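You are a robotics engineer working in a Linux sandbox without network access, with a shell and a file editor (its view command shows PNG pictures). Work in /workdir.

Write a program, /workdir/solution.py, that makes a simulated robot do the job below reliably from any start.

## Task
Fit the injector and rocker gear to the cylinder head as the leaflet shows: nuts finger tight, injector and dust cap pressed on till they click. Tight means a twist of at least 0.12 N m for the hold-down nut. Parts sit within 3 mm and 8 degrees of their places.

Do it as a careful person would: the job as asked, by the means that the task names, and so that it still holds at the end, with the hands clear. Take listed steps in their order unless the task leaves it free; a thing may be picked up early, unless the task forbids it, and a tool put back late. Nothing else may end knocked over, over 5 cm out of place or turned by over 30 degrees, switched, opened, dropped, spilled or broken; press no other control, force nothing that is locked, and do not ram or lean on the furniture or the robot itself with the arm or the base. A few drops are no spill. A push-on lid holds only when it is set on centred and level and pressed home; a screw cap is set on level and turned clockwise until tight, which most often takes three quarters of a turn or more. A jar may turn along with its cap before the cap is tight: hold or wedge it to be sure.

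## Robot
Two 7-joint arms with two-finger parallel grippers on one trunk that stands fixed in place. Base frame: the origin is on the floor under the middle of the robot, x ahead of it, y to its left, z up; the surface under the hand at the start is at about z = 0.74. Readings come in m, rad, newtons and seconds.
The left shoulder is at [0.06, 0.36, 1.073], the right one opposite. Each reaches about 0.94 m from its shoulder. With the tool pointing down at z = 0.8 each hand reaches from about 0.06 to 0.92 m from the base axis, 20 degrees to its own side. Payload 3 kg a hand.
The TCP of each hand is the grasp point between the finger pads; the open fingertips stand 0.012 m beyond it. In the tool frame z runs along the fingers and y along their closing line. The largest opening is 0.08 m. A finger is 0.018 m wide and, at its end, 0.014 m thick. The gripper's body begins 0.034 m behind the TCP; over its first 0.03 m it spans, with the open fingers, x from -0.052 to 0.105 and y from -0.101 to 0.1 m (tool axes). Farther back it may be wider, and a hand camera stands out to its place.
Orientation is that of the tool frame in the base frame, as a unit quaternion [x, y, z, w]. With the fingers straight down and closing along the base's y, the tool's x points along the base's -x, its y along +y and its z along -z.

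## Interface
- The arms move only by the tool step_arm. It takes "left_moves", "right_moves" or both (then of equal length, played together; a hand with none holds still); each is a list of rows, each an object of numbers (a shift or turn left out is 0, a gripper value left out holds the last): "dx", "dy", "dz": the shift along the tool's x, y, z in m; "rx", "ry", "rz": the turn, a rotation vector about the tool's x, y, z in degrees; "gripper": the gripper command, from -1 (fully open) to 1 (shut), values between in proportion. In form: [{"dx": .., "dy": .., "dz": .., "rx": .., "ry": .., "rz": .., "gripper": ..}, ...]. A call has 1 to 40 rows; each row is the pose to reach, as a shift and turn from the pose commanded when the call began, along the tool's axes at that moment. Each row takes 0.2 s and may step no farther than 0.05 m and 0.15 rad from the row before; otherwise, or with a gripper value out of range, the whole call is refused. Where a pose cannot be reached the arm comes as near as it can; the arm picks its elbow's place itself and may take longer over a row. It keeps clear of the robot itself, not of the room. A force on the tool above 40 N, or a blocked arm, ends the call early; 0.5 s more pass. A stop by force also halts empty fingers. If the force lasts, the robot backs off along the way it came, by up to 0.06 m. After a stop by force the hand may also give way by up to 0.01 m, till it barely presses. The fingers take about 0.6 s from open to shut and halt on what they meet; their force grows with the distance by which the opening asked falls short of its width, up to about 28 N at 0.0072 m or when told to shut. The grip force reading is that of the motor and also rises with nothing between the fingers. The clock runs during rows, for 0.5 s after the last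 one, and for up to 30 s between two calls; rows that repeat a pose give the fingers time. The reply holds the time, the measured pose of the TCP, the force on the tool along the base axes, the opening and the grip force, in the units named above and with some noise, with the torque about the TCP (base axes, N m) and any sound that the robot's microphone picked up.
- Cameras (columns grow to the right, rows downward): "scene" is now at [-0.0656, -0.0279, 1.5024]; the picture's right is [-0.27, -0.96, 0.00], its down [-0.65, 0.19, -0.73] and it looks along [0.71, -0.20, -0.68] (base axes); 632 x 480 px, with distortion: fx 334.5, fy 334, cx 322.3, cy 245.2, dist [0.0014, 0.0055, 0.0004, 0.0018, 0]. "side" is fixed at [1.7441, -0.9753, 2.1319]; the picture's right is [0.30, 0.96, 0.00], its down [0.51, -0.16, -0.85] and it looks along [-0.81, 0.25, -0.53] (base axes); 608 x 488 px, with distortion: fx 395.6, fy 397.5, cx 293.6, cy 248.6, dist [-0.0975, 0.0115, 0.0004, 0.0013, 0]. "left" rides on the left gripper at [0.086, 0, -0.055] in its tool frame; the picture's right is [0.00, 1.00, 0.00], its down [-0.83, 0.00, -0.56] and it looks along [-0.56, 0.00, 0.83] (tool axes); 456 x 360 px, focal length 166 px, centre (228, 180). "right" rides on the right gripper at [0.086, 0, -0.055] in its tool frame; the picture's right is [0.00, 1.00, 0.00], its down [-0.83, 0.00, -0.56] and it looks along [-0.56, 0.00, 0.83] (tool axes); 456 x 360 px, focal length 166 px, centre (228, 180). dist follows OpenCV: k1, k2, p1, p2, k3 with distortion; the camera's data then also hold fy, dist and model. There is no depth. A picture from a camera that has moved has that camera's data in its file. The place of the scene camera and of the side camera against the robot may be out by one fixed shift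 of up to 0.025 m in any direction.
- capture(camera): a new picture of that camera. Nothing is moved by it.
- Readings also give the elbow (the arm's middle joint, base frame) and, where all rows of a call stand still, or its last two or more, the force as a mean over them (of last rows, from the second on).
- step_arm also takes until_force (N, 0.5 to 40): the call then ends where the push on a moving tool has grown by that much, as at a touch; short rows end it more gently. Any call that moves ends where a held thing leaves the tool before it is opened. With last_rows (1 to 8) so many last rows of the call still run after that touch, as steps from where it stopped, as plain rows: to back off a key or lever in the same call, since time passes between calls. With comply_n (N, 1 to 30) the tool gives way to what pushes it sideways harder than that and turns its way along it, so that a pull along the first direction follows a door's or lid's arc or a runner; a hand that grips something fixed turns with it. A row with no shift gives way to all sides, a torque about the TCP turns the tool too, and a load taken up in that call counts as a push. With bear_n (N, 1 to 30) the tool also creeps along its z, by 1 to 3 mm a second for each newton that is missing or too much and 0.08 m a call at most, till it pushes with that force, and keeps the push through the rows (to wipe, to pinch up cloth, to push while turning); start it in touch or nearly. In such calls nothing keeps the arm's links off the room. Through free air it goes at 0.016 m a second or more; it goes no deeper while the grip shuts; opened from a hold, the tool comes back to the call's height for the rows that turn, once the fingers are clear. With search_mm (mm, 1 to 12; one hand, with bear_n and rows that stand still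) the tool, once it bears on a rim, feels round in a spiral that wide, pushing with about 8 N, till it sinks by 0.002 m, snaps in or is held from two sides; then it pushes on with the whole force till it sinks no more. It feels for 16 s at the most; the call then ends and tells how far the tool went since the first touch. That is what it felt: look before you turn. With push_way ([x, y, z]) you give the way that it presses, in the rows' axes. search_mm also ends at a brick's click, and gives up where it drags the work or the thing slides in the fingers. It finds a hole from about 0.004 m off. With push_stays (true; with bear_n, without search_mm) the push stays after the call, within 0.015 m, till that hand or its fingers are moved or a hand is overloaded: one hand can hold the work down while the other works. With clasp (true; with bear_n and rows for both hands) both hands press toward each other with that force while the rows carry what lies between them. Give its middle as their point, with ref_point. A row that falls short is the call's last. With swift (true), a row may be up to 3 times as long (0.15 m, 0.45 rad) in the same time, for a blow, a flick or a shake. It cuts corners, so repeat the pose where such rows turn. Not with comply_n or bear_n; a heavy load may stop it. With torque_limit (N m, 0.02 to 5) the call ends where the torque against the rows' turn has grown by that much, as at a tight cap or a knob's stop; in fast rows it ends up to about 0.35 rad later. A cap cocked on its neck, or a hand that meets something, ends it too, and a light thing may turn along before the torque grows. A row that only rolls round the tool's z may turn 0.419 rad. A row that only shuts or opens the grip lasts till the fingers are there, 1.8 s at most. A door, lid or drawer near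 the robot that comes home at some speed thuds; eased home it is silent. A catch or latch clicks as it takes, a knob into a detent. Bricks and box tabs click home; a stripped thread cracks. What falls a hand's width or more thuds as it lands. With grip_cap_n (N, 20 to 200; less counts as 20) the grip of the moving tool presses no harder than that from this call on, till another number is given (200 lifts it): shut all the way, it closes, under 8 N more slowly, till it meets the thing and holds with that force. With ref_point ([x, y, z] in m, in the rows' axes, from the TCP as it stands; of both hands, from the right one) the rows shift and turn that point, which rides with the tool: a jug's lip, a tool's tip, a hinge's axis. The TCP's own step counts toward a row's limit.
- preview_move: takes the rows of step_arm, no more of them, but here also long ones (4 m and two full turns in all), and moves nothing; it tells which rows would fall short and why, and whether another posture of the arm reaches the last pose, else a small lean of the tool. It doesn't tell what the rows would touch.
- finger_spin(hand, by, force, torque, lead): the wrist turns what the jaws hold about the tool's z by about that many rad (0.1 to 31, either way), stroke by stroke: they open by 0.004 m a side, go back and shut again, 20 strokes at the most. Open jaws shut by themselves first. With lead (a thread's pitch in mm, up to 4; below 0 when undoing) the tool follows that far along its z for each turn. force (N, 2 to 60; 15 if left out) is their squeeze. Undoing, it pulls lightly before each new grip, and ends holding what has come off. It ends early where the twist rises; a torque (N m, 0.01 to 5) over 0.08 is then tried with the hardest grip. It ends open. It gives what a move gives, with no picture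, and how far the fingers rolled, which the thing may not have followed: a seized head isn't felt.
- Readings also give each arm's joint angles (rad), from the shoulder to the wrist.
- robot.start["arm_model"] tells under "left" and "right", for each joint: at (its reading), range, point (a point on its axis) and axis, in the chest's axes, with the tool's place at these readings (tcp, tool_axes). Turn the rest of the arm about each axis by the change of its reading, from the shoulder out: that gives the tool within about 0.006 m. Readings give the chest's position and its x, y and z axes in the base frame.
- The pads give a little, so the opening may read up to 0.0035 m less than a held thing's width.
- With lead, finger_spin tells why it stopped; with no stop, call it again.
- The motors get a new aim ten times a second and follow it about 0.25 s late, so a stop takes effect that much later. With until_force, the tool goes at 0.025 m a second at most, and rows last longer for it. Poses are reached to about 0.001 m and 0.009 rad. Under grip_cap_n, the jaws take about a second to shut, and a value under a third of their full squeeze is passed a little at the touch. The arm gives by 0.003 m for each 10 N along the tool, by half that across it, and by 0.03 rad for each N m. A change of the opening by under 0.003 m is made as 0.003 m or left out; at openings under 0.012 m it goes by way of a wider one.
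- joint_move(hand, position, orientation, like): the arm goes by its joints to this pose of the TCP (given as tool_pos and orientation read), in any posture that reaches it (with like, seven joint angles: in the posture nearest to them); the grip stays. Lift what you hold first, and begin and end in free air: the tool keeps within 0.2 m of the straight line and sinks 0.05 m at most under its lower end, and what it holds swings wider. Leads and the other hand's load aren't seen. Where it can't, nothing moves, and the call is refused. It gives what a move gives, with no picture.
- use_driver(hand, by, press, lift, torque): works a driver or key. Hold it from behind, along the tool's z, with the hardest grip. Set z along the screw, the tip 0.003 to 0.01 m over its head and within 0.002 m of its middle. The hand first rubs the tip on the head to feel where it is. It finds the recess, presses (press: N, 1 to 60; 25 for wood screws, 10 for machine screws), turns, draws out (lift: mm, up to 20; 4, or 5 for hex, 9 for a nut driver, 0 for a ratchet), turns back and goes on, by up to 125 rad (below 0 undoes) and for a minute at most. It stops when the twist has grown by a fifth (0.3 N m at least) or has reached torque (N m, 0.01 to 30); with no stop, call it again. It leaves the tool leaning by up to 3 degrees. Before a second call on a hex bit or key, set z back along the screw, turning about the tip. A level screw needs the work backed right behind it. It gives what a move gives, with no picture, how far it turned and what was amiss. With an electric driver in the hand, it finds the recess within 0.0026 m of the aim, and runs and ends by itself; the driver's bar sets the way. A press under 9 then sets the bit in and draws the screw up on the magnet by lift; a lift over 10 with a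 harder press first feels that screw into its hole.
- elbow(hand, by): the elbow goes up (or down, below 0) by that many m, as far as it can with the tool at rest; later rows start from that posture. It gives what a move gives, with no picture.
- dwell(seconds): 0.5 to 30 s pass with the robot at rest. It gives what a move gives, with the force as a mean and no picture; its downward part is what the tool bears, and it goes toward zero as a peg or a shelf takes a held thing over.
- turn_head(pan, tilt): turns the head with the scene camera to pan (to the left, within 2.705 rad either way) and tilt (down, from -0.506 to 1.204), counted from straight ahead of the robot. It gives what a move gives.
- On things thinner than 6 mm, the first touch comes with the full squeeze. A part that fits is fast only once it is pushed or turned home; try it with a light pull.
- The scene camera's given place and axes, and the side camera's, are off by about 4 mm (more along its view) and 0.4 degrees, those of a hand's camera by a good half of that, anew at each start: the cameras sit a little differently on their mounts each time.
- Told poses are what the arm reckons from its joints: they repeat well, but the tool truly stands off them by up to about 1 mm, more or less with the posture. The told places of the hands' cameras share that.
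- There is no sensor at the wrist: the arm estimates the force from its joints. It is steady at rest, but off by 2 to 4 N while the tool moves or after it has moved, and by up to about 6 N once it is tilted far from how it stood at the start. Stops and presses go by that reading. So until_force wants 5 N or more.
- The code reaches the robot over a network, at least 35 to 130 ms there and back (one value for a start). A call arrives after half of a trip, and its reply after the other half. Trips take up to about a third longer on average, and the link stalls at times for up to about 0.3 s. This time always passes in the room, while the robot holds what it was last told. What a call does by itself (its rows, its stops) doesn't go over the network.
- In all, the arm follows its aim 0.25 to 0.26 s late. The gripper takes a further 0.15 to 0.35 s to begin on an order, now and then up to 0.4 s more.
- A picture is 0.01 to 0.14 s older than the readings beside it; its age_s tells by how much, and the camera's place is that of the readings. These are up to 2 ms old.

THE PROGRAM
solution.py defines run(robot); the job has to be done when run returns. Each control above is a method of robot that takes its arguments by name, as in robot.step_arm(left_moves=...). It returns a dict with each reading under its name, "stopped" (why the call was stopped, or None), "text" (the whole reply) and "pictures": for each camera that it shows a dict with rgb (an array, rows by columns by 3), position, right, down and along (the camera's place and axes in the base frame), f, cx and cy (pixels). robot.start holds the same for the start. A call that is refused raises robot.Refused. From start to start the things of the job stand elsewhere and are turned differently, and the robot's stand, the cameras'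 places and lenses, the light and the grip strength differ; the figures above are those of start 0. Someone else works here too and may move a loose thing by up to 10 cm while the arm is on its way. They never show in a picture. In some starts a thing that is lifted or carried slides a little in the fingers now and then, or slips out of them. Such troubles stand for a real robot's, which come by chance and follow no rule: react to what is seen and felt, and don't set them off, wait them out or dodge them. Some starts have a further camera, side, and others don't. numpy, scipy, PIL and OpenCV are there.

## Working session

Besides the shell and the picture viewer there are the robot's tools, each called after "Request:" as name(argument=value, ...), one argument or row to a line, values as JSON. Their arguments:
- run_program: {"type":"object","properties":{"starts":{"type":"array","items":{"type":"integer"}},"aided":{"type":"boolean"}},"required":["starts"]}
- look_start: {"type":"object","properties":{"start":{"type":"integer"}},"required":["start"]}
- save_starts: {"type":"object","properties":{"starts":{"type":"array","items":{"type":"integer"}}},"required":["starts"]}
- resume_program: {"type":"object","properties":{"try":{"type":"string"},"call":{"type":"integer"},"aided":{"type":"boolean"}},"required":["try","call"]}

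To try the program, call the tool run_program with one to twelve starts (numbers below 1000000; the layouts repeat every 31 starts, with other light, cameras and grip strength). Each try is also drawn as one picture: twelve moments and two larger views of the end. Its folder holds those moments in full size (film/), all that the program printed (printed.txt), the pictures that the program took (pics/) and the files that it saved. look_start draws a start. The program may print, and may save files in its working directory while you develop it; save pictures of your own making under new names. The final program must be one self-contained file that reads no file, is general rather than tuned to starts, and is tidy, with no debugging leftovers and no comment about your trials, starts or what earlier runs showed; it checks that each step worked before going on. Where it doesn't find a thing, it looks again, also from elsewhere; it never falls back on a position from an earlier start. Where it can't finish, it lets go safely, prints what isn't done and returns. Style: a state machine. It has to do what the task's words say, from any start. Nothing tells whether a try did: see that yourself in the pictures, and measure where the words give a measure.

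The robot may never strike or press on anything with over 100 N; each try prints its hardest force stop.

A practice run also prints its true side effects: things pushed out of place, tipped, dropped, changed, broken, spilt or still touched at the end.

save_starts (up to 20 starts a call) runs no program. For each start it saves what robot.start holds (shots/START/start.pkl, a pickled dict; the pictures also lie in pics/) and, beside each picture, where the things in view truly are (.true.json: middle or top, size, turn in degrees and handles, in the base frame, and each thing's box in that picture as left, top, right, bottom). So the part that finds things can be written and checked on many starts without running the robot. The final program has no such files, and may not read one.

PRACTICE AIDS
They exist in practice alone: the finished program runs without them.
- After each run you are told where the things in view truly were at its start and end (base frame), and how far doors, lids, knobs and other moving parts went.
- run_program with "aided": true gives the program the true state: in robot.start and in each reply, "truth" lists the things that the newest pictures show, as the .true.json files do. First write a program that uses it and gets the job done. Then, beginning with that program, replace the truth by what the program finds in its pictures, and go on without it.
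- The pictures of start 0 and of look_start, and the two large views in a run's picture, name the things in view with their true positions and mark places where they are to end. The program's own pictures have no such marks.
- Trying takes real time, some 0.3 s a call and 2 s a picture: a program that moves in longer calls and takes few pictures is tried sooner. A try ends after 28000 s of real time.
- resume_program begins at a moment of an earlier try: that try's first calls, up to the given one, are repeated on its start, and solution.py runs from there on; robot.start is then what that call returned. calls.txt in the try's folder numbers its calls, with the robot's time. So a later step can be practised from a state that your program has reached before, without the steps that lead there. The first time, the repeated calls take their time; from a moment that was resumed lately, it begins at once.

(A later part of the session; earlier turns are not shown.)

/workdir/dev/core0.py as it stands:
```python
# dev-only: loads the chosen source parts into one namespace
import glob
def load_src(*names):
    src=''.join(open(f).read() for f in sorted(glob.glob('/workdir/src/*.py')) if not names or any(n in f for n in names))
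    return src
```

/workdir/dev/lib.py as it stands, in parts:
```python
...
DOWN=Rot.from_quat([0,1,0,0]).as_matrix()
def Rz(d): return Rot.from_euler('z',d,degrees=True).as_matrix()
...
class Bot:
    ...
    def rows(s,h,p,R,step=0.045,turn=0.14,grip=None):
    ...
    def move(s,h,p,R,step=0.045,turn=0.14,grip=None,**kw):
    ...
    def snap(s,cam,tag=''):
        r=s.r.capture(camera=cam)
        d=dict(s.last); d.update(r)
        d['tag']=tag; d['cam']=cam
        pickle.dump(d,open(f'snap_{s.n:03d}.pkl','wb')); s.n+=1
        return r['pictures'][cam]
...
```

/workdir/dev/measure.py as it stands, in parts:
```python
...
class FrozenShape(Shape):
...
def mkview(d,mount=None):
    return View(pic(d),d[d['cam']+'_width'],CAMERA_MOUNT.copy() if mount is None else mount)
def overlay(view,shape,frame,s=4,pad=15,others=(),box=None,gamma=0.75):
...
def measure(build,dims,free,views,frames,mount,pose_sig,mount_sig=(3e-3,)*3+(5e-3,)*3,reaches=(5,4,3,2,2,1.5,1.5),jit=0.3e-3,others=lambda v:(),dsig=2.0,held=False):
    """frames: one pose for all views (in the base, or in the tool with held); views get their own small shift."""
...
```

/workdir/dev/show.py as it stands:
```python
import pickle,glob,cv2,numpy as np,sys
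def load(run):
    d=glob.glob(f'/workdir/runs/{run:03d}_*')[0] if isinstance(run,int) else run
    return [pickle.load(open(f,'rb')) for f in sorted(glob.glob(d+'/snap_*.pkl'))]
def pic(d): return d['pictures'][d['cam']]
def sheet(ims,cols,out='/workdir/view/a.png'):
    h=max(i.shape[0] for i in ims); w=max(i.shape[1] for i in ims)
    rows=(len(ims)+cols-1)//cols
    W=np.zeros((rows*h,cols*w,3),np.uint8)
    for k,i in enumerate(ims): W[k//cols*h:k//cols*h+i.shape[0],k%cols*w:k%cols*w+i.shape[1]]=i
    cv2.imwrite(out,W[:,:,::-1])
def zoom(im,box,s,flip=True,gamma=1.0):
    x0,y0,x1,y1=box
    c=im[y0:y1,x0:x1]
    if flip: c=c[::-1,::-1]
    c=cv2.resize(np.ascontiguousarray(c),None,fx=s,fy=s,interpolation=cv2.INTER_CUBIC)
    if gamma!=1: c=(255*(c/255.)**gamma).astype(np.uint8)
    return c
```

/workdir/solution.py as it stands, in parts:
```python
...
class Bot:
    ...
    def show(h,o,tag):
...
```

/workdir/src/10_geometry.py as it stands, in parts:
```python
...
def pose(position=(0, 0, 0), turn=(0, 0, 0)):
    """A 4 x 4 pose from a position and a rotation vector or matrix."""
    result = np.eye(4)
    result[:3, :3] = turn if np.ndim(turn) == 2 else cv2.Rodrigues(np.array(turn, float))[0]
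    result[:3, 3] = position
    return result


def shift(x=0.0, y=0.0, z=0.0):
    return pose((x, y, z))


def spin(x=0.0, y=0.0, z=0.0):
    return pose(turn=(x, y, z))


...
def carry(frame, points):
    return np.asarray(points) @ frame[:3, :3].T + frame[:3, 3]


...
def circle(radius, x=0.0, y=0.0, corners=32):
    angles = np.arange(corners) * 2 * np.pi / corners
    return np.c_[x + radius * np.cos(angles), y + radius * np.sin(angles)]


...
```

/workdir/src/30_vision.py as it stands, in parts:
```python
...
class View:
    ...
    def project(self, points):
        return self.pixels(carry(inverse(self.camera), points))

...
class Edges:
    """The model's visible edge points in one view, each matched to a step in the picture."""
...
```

View /workdir/view/a.png

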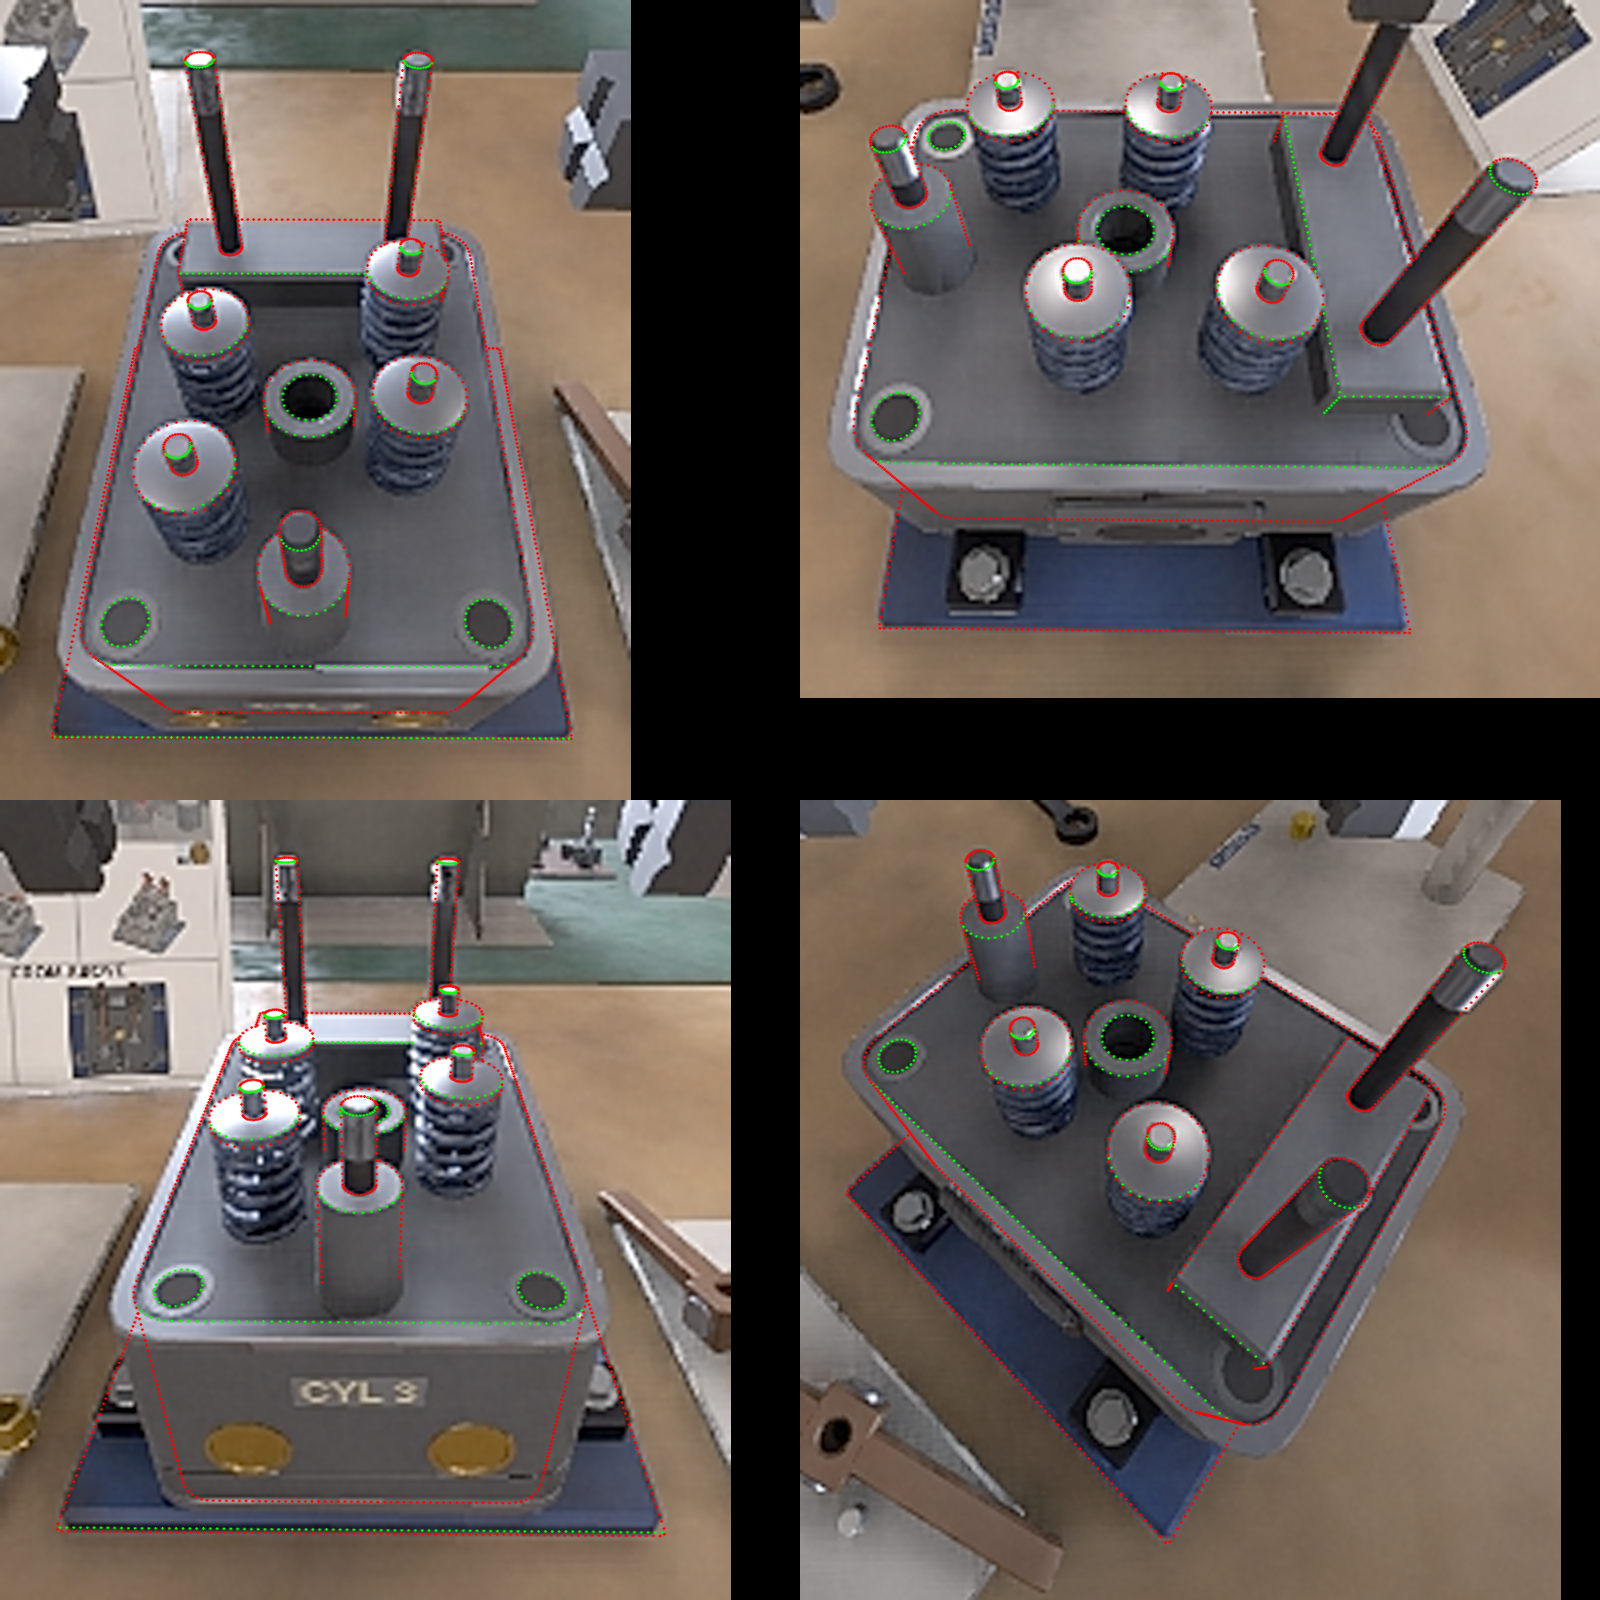

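```bash
cd /workdir
cat dev/lib.py > solution.py; cat >> solution.py <<'E'
def run(robot):
    b=Bot(robot)
    T=robot.start['truth']
    def both(pl,pr):
        l=b.rows('left',pl,DOWN); r=b.rows('right',pr,DOWN)
        n=max(len(l),len(r)); l+=[l[-1]]*(n-len(l)); r+=[r[-1]]*(n-len(r))
        b.last=robot.step_arm(left_moves=l,right_moves=r)
    for pl,pr in (([0.47,0.36,1.04],[0.47,-0.62,1.04]),([0.76,0.36,1.06],[0.76,-0.62,1.04]),([0.76,0.12,1.06],[0.76,-0.38,1.04]),([0.47,0.12,1.04],[0.47,-0.38,1.04])):
        both(pl,pr); b.snap('left','survey'); b.snap('right','survey')
    both([0.4,0.4,1.1],[0.47,-0.13,1.04]); b.snap('right','survey')
    b.move('right',[0.76,-0.13,1.06],DOWN); b.snap('right','survey')
    inj=[t for t in T if t['name']=='new injector'][0]['centre']
    c=np.array([inj[0]-0.055,inj[1]-0.295,0])
    for h,sg in (('right',-1),('left',1)):
        if h=='left': b.move('right',[0.4,-0.45,1.1],DOWN)
        for dx,dy,z,yaw in ((0.0,0.06,1.1,0),(-0.09,0.1,0.98,0),(0.03,0.0,0.98,0),(0,0.04,0.98,-90),(0.05,0.12,1.02,-90),(-0.03,0.05,1.0,45)):
            b.move(h,c+[dx,sg*dy,z],Rz(yaw*sg)@DOWN); b.snap(h,'head')
E
```

```text
(no output)
```

Request:
run_program(
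  starts=[0,10,14,17],
  aided=true,
)

```text
start 0: the program ran to its end; ended at 50 s after 41 calls; force stops 0; side effects: none; picture: runs/008_start0/film.png
truly, at the start (base frame, m): injector clamp middle [0.418, -0.025, 0.746], turned -102.0 degrees; valve bridge middle [0.897, -0.543, 0.747], turned 156.0 degrees; long rocker arm middle [0.658, -0.367, 0.76], turned 105.0 degrees; valve bridge middle [0.63, -0.525, 0.755], turned 73.0 degrees; short rocker arm middle [0.644, -0.455, 0.763], turned -88.0 degrees; rocker pedestal middle [0.382, -0.535, 0.761], turned 85.0 degrees; new injector middle [0.694, 0.081, 0.831], turned -90.0 degrees; dust cap middle [0.587, 0.07, 0.755], turned -174.0 degrees; hold-down nut middle [0.688, 0.199, 0.747], turned -164.0 degrees; hold-down nut middle [0.582, -0.07, 0.754], turned -115.0 degrees; hold-down nut middle [0.547, 0.192, 0.747], turned -171.0 degrees; head kit board middle [0.611, -0.466, 0.749], turned -88.0 degrees; head kit board middle [0.643, 0.027, 0.788], turned -90.0 degrees; leaflet middle [0.929, 0.109, 0.873], turned -84.0 degrees
truly, at the end (base frame, m): injector clamp middle [0.418, -0.025, 0.746], turned -102.0 degrees; valve bridge middle [0.897, -0.543, 0.747], turned 156.0 degrees; long rocker arm middle [0.658, -0.367, 0.76], turned 105.0 degrees; valve bridge middle [0.63, -0.525, 0.755], turned 73.0 degrees; short rocker arm middle [0.644, -0.455, 0.763], turned -88.0 degrees; rocker pedestal middle [0.382, -0.535, 0.761], turned 85.0 degrees; new injector middle [0.694, 0.081, 0.831], turned -90.0 degrees; dust cap middle [0.587, 0.07, 0.755], turned -174.0 degrees; hold-down nut middle [0.688, 0.199, 0.747], turned -164.0 degrees; hold-down nut middle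 [0.582, -0.07, 0.754], turned -115.0 degrees; hold-down nut middle [0.547, 0.192, 0.747], turned -171.0 degrees; head kit board middle [0.643, 0.027, 0.788], turned -90.0 degrees; head kit board middle [0.611, -0.466, 0.749], turned -88.0 degrees
move right [ 0.4  -0.45  1.1 ] err [2.4 0.3 2. ] [-0.34  0.34  0.  ] None t 32.8 F [1.1, -0.8, -0.1]
move left [ 0.639 -0.154  1.1  ] err [-4.   3.  -0.6] [-0.23 -0.23  0.  ] None t 36.8 F [-0.3, -0.5, 1.4]
move left [ 0.669 -0.214  0.98 ] err [-30.8  25.1  -1.3] [0.11 0.34 0.  ] None t 41.0 F [-2.1, 0.2, 0.5]

start 10: the program ran to its end; ended at 52 s after 41 calls; force stops 0; side effects: none; picture: runs/008_start10/film.png
truly, at the start (base frame, m): injector clamp middle [0.765, 0.218, 0.751], turned 77.0 degrees; valve bridge middle [0.525, -0.176, 0.753], turned 85.0 degrees; long rocker arm middle [0.758, -0.126, 0.755], turned -93.0 degrees; valve bridge middle [0.666, -0.205, 0.755], turned 78.0 degrees; short rocker arm middle [0.862, -0.3, 0.755], turned 59.0 degrees; rocker pedestal middle [0.376, -0.246, 0.761], turned 136.0 degrees; new injector middle [0.69, 0.295, 0.831], turned -90.0 degrees; dust cap middle [0.639, 0.141, 0.755], turned -45.0 degrees; hold-down nut middle [0.654, 0.257, 0.754], turned -78.0 degrees; hold-down nut middle [0.493, 0.164, 0.747], turned 52.0 degrees; hold-down nut middle [0.604, 0.236, 0.754], turned -175.0 degrees; head kit board middle [0.64, 0.24, 0.788], turned -90.0 degrees; leaflet middle [0.94, 0.302, 0.873], turned -88.0 degrees
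truly, at the end (base frame, m): injector clamp middle [0.765, 0.218, 0.751], turned 77.0 degrees; valve bridge middle [0.525, -0.176, 0.753], turned 85.0 degrees; long rocker arm middle [0.758, -0.126, 0.755], turned -93.0 degrees; valve bridge middle [0.666, -0.205, 0.755], turned 78.0 degrees; short rocker arm middle [0.862, -0.3, 0.755], turned 59.0 degrees; rocker pedestal middle [0.376, -0.246, 0.761], turned 136.0 degrees; new injector middle [0.69, 0.295, 0.831], turned -90.0 degrees; dust cap middle [0.639, 0.141, 0.755], turned -45.0 degrees; hold-down nut middle [0.654, 0.257, 0.754], turned -78.0 degrees; hold-down nut middle [0.493, 0.164, 0.747], turned 52.0 degrees; hold-down nut middle [0.604, 0.236, 0.754], turned -175.0 degrees; head kit board middle [0.64, 0.24, 0.788], turned -90.0 degrees; head kit board middle [0.64, -0.27, 0.749], turned -89.0 degrees; leaflet middle [0.94, 0.302, 0.873], turned -88.0 degrees

start 14: the program ran to its end; ended at 43 s after 41 calls; force stops 0; side effects: none; picture: runs/008_start14/film.png
truly, at the start (base frame, m): injector clamp middle [0.397, -0.146, 0.746], turned 144.0 degrees; valve bridge middle [0.421, -0.541, 0.747], turned 177.0 degrees; long rocker arm middle [0.84, -0.434, 0.754], turned 55.0 degrees; valve bridge middle [0.886, -0.574, 0.747], turned -11.0 degrees; short rocker arm middle [0.478, -0.335, 0.755], turned 166.0 degrees; rocker pedestal middle [0.551, -0.715, 0.767], turned 41.0 degrees; new injector middle [0.697, -0.004, 0.831], turned -89.0 degrees; dust cap middle [0.686, -0.173, 0.749], turned 2.0 degrees; hold-down nut middle [0.516, -0.105, 0.747], turned -112.0 degrees; hold-down nut middle [0.485, -0.436, 0.747], turned 89.0 degrees; head kit board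 middle [0.648, -0.06, 0.788], turned -89.0 degrees
truly, at the end (base frame, m): injector clamp middle [0.397, -0.146, 0.746], turned 144.0 degrees; valve bridge middle [0.421, -0.541, 0.747], turned 177.0 degrees; long rocker arm middle [0.84, -0.434, 0.754], turned 55.0 degrees; valve bridge middle [0.886, -0.574, 0.747], turned -11.0 degrees; short rocker arm middle [0.478, -0.335, 0.755], turned 166.0 degrees; rocker pedestal middle [0.551, -0.715, 0.767], turned 41.0 degrees; new injector middle [0.697, -0.004, 0.831], turned -89.0 degrees; dust cap middle [0.686, -0.173, 0.749], turned 2.0 degrees; hold-down nut middle [0.516, -0.105, 0.747], turned -112.0 degrees; hold-down nut middle [0.485, -0.436, 0.747], turned 89.0 degrees; head kit board middle [0.648, -0.06, 0.788], turned -89.0 degrees; head kit board middle [0.645, -0.575, 0.749], turned -90.0 degrees; leaflet middle [0.943, -0.002, 0.873], turned -87.0 degrees
move left [ 0.642 -0.239  1.1  ] err [-26.9  66.9  -2.7] [ 0.11  0.11 -0.46] None t 36.8 F [-0.8, 1.2, 0.8]
move left [ 0.672 -0.299  0.98 ] err [-78.4  65.4   0.1] [ 0.11 -0.11  0.11] None t 40.0 F [-0.2, 2.2, 0.7]
move left [ 0.642 -0.259  0.98 ] err [-47.2  25.9   0.1] [-0.09 -0.27 86.22] None t 40.9 F [-0.9, 0.0, 1.3]
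move left [ 0.692 -0.179  1.02 ] err [-90.  -47.8 -36.8] [-0.26 -0.26 78.52] None t 41.9 F [-2.5, 1.7, 2.3]
move left [ 0.612 -0.249  1.   ] err [-10.7  21.4 -15.6] [  0.07  -0.48 -52.68] None t 42.8 F [-0.5, 1.0, 1.4]

start 17: the program ran to its end; ended at 44 s after 41 calls; force stops 0; side effects: none; picture: runs/008_start17/film.png
truly, at the start (base frame, m): injector clamp middle [0.562, -0.007, 0.75], turned -17.0 degrees; valve bridge middle [0.737, -0.564, 0.755], turned 35.0 degrees; long rocker arm middle [0.437, -0.617, 0.754], turned -60.0 degrees; valve bridge middle [0.694, -0.723, 0.755], turned -15.0 degrees; short rocker arm middle [0.833, -0.477, 0.755], turned 151.0 degrees; rocker pedestal middle [0.778, -0.77, 0.767], turned 83.0 degrees; new injector middle [0.726, -0.03, 0.831], turned -87.0 degrees; dust cap middle [0.708, -0.097, 0.755], turned 85.0 degrees; hold-down nut middle [0.731, -0.203, 0.749], turned -4.0 degrees; hold-down nut middle [0.444, -0.223, 0.747], turned 57.0 degrees; hold-down nut middle [0.806, -0.047, 0.747], turned 65.0 degrees; head kit board middle [0.679, -0.087, 0.788], turned -87.0 degrees
truly, at the end (base frame, m): injector clamp middle [0.562, -0.007, 0.75], turned -17.0 degrees; valve bridge middle [0.737, -0.564, 0.755], turned 35.0 degrees; long rocker arm middle [0.437, -0.617, 0.754], turned -60.0 degrees; valve bridge middle [0.694, -0.723, 0.755], turned -15.0 degrees; short rocker arm middle [0.833, -0.477, 0.755], turned 151.0 degrees; rocker pedestal middle [0.778, -0.77, 0.767], turned 83.0 degrees; new injector middle [0.726, -0.03, 0.831], turned -87.0 degrees; dust cap middle [0.708, -0.097, 0.755], turned 85.0 degrees; hold-down nut middle [0.731, -0.203, 0.749], turned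 -4.0 degrees; hold-down nut middle [0.444, -0.223, 0.747], turned 57.0 degrees; hold-down nut middle [0.806, -0.047, 0.747], turned 65.0 degrees; head kit board middle [0.679, -0.087, 0.788], turned -87.0 degrees
move left [ 0.671 -0.265  1.1  ] err [-42.8 107.6  -0.9] [ 0.    0.   -0.11] None t 38.1 F [-0.3, -0.5, 0.1]
move left [ 0.701 -0.325  0.98 ] err [-109.1   90.     1.4] [ 0.   -0.11 -0.11] None t 41.9 F [-0.4, 1.6, -0.2]
move left [ 0.671 -0.285  0.98 ] err [-78.5  50.6   0.2] [-0.09 -0.09 88.85] None t 42.7 F [-0.9, -0.3, -1.3]
move left [ 0.721 -0.205  1.02 ] err [-125.9  -27.2  -38.7] [-0.09 -0.09 86.45] None t 43.5 F [-0.9, 1.4, -0.5]
move left [ 0.641 -0.275  1.   ] err [-45.9  42.7 -18.7] [  0.05  -0.11 -48.09] None t 44.3 F [-0.7, 0.9, -0.4]
```

```bash
cd /workdir; ls runs; for r in runs/008* runs/009* runs/010* runs/011*; do stat -c '%y %n' $r/snap_000.pkl $r/snap_021.pkl $r/film.png; done
```

```text
003_start4
004_start0
005_start0
006_start0
007_start0
008_start0
008_start10
008_start14
008_start17
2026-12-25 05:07:53.694458225 +0000 runs/008_start0/snap_000.pkl
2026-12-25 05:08:27.318886843 +0000 runs/008_start0/snap_021.pkl
1970-01-01 00:00:00.000000000 +0000 runs/008_start0/film.png
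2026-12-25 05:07:54.247911519 +0000 runs/008_start10/snap_000.pkl
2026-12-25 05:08:26.965971394 +0000 runs/008_start10/snap_021.pkl
1970-01-01 00:00:00.000000000 +0000 runs/008_start10/film.png
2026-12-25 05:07:54.212851810 +0000 runs/008_start14/snap_000.pkl
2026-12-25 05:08:23.171565160 +0000 runs/008_start14/snap_021.pkl
1970-01-01 00:00:00.000000000 +0000 runs/008_start14/film.png
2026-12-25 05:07:54.593190291 +0000 runs/008_start17/snap_000.pkl
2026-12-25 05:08:23.950969516 +0000 runs/008_start17/snap_021.pkl
1970-01-01 00:00:00.000000000 +0000 runs/008_start17/film.pngstat: cannot statx 'runs/009*/snap_000.pkl': No such file or directory
stat: cannot statx 'runs/009*/snap_021.pkl': No such file or directory
stat: cannot statx 'runs/009*/film.png': No such file or directory
stat: cannot statx 'runs/010*/snap_000.pkl': No such file or directory
stat: cannot statx 'runs/010*/snap_021.pkl': No such file or directory
stat: cannot statx 'runs/010*/film.png': No such file or directory
stat: cannot statx 'runs/011*/snap_000.pkl': No such file or directory
stat: cannot statx 'runs/011*/snap_021.pkl': No such file or directory
stat: cannot statx 'runs/011*/film.png': No such file or directory
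```

```bash
cd /workdir; cat > dev/m_head.py <<'E'
exec(open('/workdir/dev/measure.py').read())
D=dict(bx0=-83,bx1=103,by=69.5,br=14,top=104,boss=31.5,bossz=123,bore=19,sx=75.5,sy=34,stud=9,studz=198,padx0=61,padx1=92,pady=54,padz=120,
 px=-66,post=24,postz=141,sstud=9.5,sstudz=168,vy=34,lf=14,ln=-38,rf=38,rn=-14,ret=28,retz=147,rett=3,tip=7.3,tipz=157,hx=-70,hy=56,hd=14.5,plx0=-92,plx1=112,ply=108,plz=10,hfx=90,
 ox0=-90,ox1=110,oy=76,orad=20,oz=106,ho=21)
def build(d):
    g=type('o',(),d)
    S=[box(g.ox0,g.ox1,-g.oy,g.oy,g.oz-10,g.oz,g.orad),box(g.plx0,g.plx1,-g.ply,g.ply,0,g.plz),rod(g.boss,g.top-3,g.bossz),box(g.padx0,g.padx1,-g.pady,g.pady,g.top-3,g.padz),
       rod(g.post,g.top-3,g.postz,g.px),rod(g.sstud,g.postz,g.sstudz,g.px)]
    S+=[rod(g.stud,g.padz,g.studz,g.sx,s*g.sy) for s in (1,-1)]
    H=[box(g.ox0+1,g.ox1-1,-g.oy+1,g.oy-1,10,g.oz-10,20)]
    for x,y in ((g.lf,g.vy),(g.ln,g.vy),(g.rf,-g.vy),(g.rn,-g.vy)):
        S+=[rod(g.ret,g.retz-g.rett,g.retz,x,y),rod(g.tip,g.retz,g.tipz,x,y)]; H.append(rod(28,100,g.retz-g.rett,x,y,corners=12))
    return FrozenShape(S,[rim(g.bore,g.bossz)]+[rim(g.hd,g.oz,x,s*g.hy) for s in (1,-1) for x in (g.hx,)],H,2.5e-3)
if __name__=='__main__':
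  free=[k for k in D if k not in('hfx','rett','top','bx0','bx1','by','br','ho')]
  out=[]
  for st,h,xy in ((0,'right',(0.639,-0.2094)),(0,'left',(0.639,-0.2094)),(10,'right',(0.635,0.0)),(10,'left',(0.635,0))):
    V=[mkview(d) for d in load(f'runs/008_start{st}') if d['cam']==h and d['tag']=='head']
    if st==0 and h=='right': V+=[mkview(load(6)[i]) for i in (9,12,13,14,15,16,18)]
    f=pose((*xy,0.74)); mo=CAMERA_MOUNT.copy()
    if st==10:
        best=[]
        for dx in range(-30,31,4):
          for dy in range(-30,31,4):
            FrozenShape.memo={}; sh=build(D) if not best else sh
            e=Edges(V[0],sh,shift(dx/1e3,dy/1e3)@f,1.5); best.append(((e.strength**2*e.size).sum(),dx,dy))
        _,dx,dy=max(best); f=shift(dx/1e3,dy/1e3)@f
    _,sh,F,mo=measure(build,D,[],V,f,mo,(5e-3,5e-3,1e-3,1e-5,1e-5,0.05),reaches=(8,6,5,4,3,2))
    d,sh,F,mo=measure(build,D,free,V,F[0],mo,(5e-3,5e-3,1e-5,1e-5,1e-5,0.05),dsig=3,reaches=(4,3,3,2,2,1.5),jit=0.2e-3)
    out.append((st,h,d,mo,F[0]))
    if len(out)==1: sheet([overlay(V[k],sh,F[k],700) for k in (0,1,3,4)],2)
  pickle.dump(out,open('dev/head0.pkl','wb'))
E
time python3 dev/m_head.py
```

```text
pose [ 639.12 -209.48  739.06] [-0.    0.    0.07] sd [0.1 0.1 0.3]
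mount [-0.23 -1.76 -0.38] [-0.01  0.28 -0.14] sd [0.14 0.2  0.3 ] [0.03 0.02 0.06]
jit rms [0.2  0.17 0.26] rms [0.3  0.37 0.38 0.38 0.36 0.35 0.3  0.32 0.34 0.4  0.43 0.4  0.38]

pose [ 639.19 -209.44  738.98] [-0.   -0.    0.04] sd [0.12 0.08 0.01]
mount [-0.02 -1.44 -0.19] [ 0.06  0.25 -0.11] sd [0.2  0.16 0.33] [0.02 0.03 0.05]
jit rms [0.13 0.14 0.1 ] rms [0.24 0.29 0.23 0.29 0.32 0.25 0.24 0.23 0.26 0.29 0.28 0.3  0.28]
boss=31.75(0.17) bossz=123.39(0.26) bore=18.99(0.21) sx=75.63(0.15) sy=34.04(0.07) stud=9.06(0.08) studz=199.09(0.29) padx0=60.84(0.17) padx1=92.73(0.20) pady=53.98(0.15) padz=120.87(0.27) px=-66.31(0.14) post=24.28(0.13) postz=141.95(0.26) sstud=9.55(0.14) sstudz=168.84(0.36) vy=33.95(0.06) lf=13.75(0.13) ln=-38.32(0.13) rf=37.78(0.14) rn=-14.18(0.13) ret=28.30(0.08) retz=147.08(0.22) tip=7.31(0.12) tipz=157.41(0.26) hx=-70.45(0.16) hy=56.01(0.12) hd=14.63(0.14) plx0=-92.29(0.17) plx1=112.02(0.29) ply=107.97(0.15) plz=7.94(0.28) ox0=-90.12(0.16) ox1=109.88(0.20) oy=76.02(0.10) orad=17.72(0.28) oz=103.52(0.21)
pose [ 639.88 -210.19  739.64] [-0.    0.    0.03] sd [0.2  0.17 0.95]
mount [ 0.95  1.37 -3.15] [ 0.23  0.09 -0.11] sd [0.23 0.36 0.96] [0.04 0.04 0.14]
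jit rms [0.17 0.21 0.14] rms [0.33 0.41 0.37 0.4  0.36 0.33]

pose [ 639.99 -210.17  739.56] [-0.    0.   -0.02] sd [0.23 0.14 0.01]
mount [ 1.18  1.39 -1.98] [ 0.2  -0.01 -0.05] sd [0.31 0.29 0.72] [0.04 0.05 0.11]
jit rms [0.1  0.09 0.05] rms [0.24 0.31 0.26 0.27 0.28 0.24]
boss=32.02(0.25) bossz=122.92(0.67) bore=18.49(0.31) sx=75.44(0.26) sy=33.99(0.10) stud=8.63(0.13) studz=199.28(0.66) padx0=60.77(0.34) padx1=92.06(0.37) pady=53.27(0.29) padz=120.48(0.69) px=-66.29(0.24) post=24.24(0.18) postz=141.54(0.68) sstud=9.51(0.22) sstudz=167.35(0.77) vy=33.92(0.09) lf=13.77(0.23) ln=-38.28(0.22) rf=37.71(0.26) rn=-14.26(0.22) ret=28.46(0.11) retz=146.62(0.62) tip=7.10(0.18) tipz=156.26(0.66) hx=-70.40(0.26) hy=55.81(0.17) hd=14.41(0.19) plx0=-92.16(0.28) plx1=110.99(0.50) ply=107.64(0.23) plz=8.73(0.80) ox0=-90.18(0.26) ox1=109.62(0.33) oy=76.21(0.15) orad=18.37(0.38) oz=103.22(0.62)
pose [640.23  -9.35 740.11] [ 0.   -0.    0.09] sd [0.19 0.17 0.95]
mount [-1.19 -0.84  0.99] [-0.32  0.29 -0.09] sd [0.22 0.32 0.96] [0.04 0.04 0.12]
jit rms [0.23 0.17 0.29] rms [0.34 0.41 0.4  0.4  0.4  0.34]

pose [640.12  -9.16 739.87] [ 0.   -0.    0.03] sd [0.2  0.13 0.01]
mount [-1.14 -0.13  2.59] [-0.15  0.35 -0.06] sd [0.27 0.25 0.72] [0.04 0.05 0.09]
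jit rms [0.16 0.18 0.11] rms [0.25 0.3  0.25 0.29 0.34 0.24]
boss=31.97(0.23) bossz=121.90(0.68) bore=18.38(0.28) sx=75.78(0.23) sy=34.10(0.09) stud=8.66(0.12) studz=198.25(0.68) padx0=59.08(0.31) padx1=93.64(0.37) pady=53.69(0.21) padz=117.74(0.72) px=-66.35(0.20) post=24.31(0.16) postz=140.71(0.70) sstud=9.27(0.18) sstudz=169.55(0.77) vy=33.97(0.08) lf=13.70(0.20) ln=-38.41(0.19) rf=37.66(0.22) rn=-14.32(0.19) ret=28.39(0.10) retz=145.94(0.65) tip=7.29(0.16) tipz=156.09(0.68) hx=-70.50(0.22) hy=56.02(0.15) hd=14.42(0.17) plx0=-92.90(0.26) plx1=112.92(0.55) ply=108.65(0.22) plz=4.04(0.82) ox0=-90.12(0.22) ox1=110.08(0.31) oy=76.19(0.13) orad=17.61(0.38) oz=101.84(0.65)
pose [639.45 -10.76 739.93] [-0.    0.   -0.34] sd [0.22 0.18 0.95]
mount [ 1.86 -0.88 -0.87] [-0.03  0.15  0.17] sd [0.24 0.34 0.96] [0.04 0.04 0.12]
jit rms [0.24 0.3  0.21] rms [0.34 0.51 0.43 0.43 0.43 0.42]

pose [639.45 -10.79 739.77] [-0.   0.  -0.4] sd [0.24 0.15 0.01]
mount [ 2.07 -0.81  1.28] [-0.05  0.14  0.24] sd [0.29 0.27 0.74] [0.04 0.05 0.09]
jit rms [0.18 0.25 0.1 ] rms [0.27 0.33 0.26 0.31 0.33 0.27]
boss=32.12(0.25) bossz=121.85(0.71) bore=18.10(0.30) sx=75.79(0.27) sy=34.08(0.10) stud=8.20(0.12) studz=198.31(0.70) padx0=59.58(0.34) padx1=95.41(0.42) pady=53.77(0.24) padz=117.30(0.73) px=-66.40(0.23) post=24.36(0.17) postz=140.75(0.72) sstud=9.63(0.21) sstudz=166.87(0.81) vy=34.01(0.08) lf=13.86(0.23) ln=-38.38(0.22) rf=37.97(0.27) rn=-14.21(0.22) ret=28.72(0.11) retz=145.67(0.66) tip=7.19(0.18) tipz=155.24(0.69) hx=-70.52(0.25) hy=55.97(0.16) hd=14.19(0.18) plx0=-92.61(0.28) plx1=112.92(0.52) ply=107.76(0.24) plz=3.14(0.79) ox0=-90.24(0.25) ox1=109.86(0.34) oy=76.22(0.14) orad=17.50(0.38) oz=102.08(0.66)
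real	0m27.381s
user	0m41.274s
sys	0m0.515s
```

```bash
cd /workdir; cat > dev/ortho.py <<'E'
exec(open('/workdir/dev/measure.py').read())
def ortho(view,frame,xr,yr,res=0.1,gamma=0.7,grid=10):
    """picture resampled on the x-y plane of frame (mm)"""
    xs=np.arange(xr[0],xr[1],res); ys=np.arange(yr[1],yr[0],-res)
    X,Y=np.meshgrid(xs,ys); P=carry(frame,np.stack([X,Y,0*X],-1)*MM)
    px=view.project(P).astype(np.float32)
    im=cv2.remap(view.rgb,px,None,cv2.INTER_CUBIC); im=(255*(np.clip(im,0,255)/255)**gamma).astype(np.uint8)
    for x in range(int(np.ceil(xr[0]/grid))*grid,int(xr[1]),grid):
        for y in range(int(np.ceil(yr[0]/grid))*grid,int(yr[1]),grid):
            q=(int((x-xr[0])/res),int((yr[1]-y)/res)); cv2.circle(im,q,3 if (x or y) else 5,(255,0,0) if (x and y) else (0,255,0),-1)
    return im
H0=pickle.load(open('/workdir/dev/head0.pkl','rb')); MO={h:m for s,h,d,m,f in H0 if s==0}
def V(run,i):
    d=load(run)[i]; return mkview(d,MO[d['cam']].copy())
def tool_of(d,h): return pose(d[h+'_tool_pos'],Rotation.from_quat(d[h+'_orientation']).as_matrix())
E
python3 - <<'E'
exec(open('/workdir/dev/ortho.py').read())
S=load(7); S6=load(6)
f=pose((0.644,-0.455,0.748),(0,0,2*DEG))
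ims=[ortho(mkview(S6[20],MO['right']),f@shift(z=0.024),(-70,70),(-25,25),0.15),
 ortho(mkview(S6[21],MO['right']),f@shift(y=-0.007)@ALONG_Y,(-70,70),(-10,40),0.15),
 ortho(mkview(S[57],MO['left']),tool_of(S[57],'right')@spin(y=np.pi)@shift(z=-0.027)@ALONG_Y,(-70,70),(-10,40),0.15),
 ortho(mkview(S[59],MO['left']),tool_of(S[59],'right')@spin(y=np.pi)@shift(z=-0.027),(-70,70),(-25,25),0.15),
 ortho(mkview(S[44],MO['right']),tool_of(S[44],'left')@spin(y=np.pi)@spin(y=-np.pi/2)@shift(x=-0.133),(-5,165),(-25,25),0.18),
 ortho(mkview(S[17],MO['left']),pose((0.694,0.081,0.752))@spin(y=-np.pi/2),(-5,165),(-25,25),0.18),
 ortho(mkview(S[53],MO['left']),tool_of(S[53],'right')@spin(y=np.pi)@shift(z=-0.013),(-70,70),(-25,25),0.15),
 ortho(mkview(S[38],MO['right']),tool_of(S[38],'left')@spin(y=np.pi)@shift(z=-0.013),(-70,70),(-25,25),0.15),
 ]
sheet(ims,2)
E
```

```text
(no output)
```

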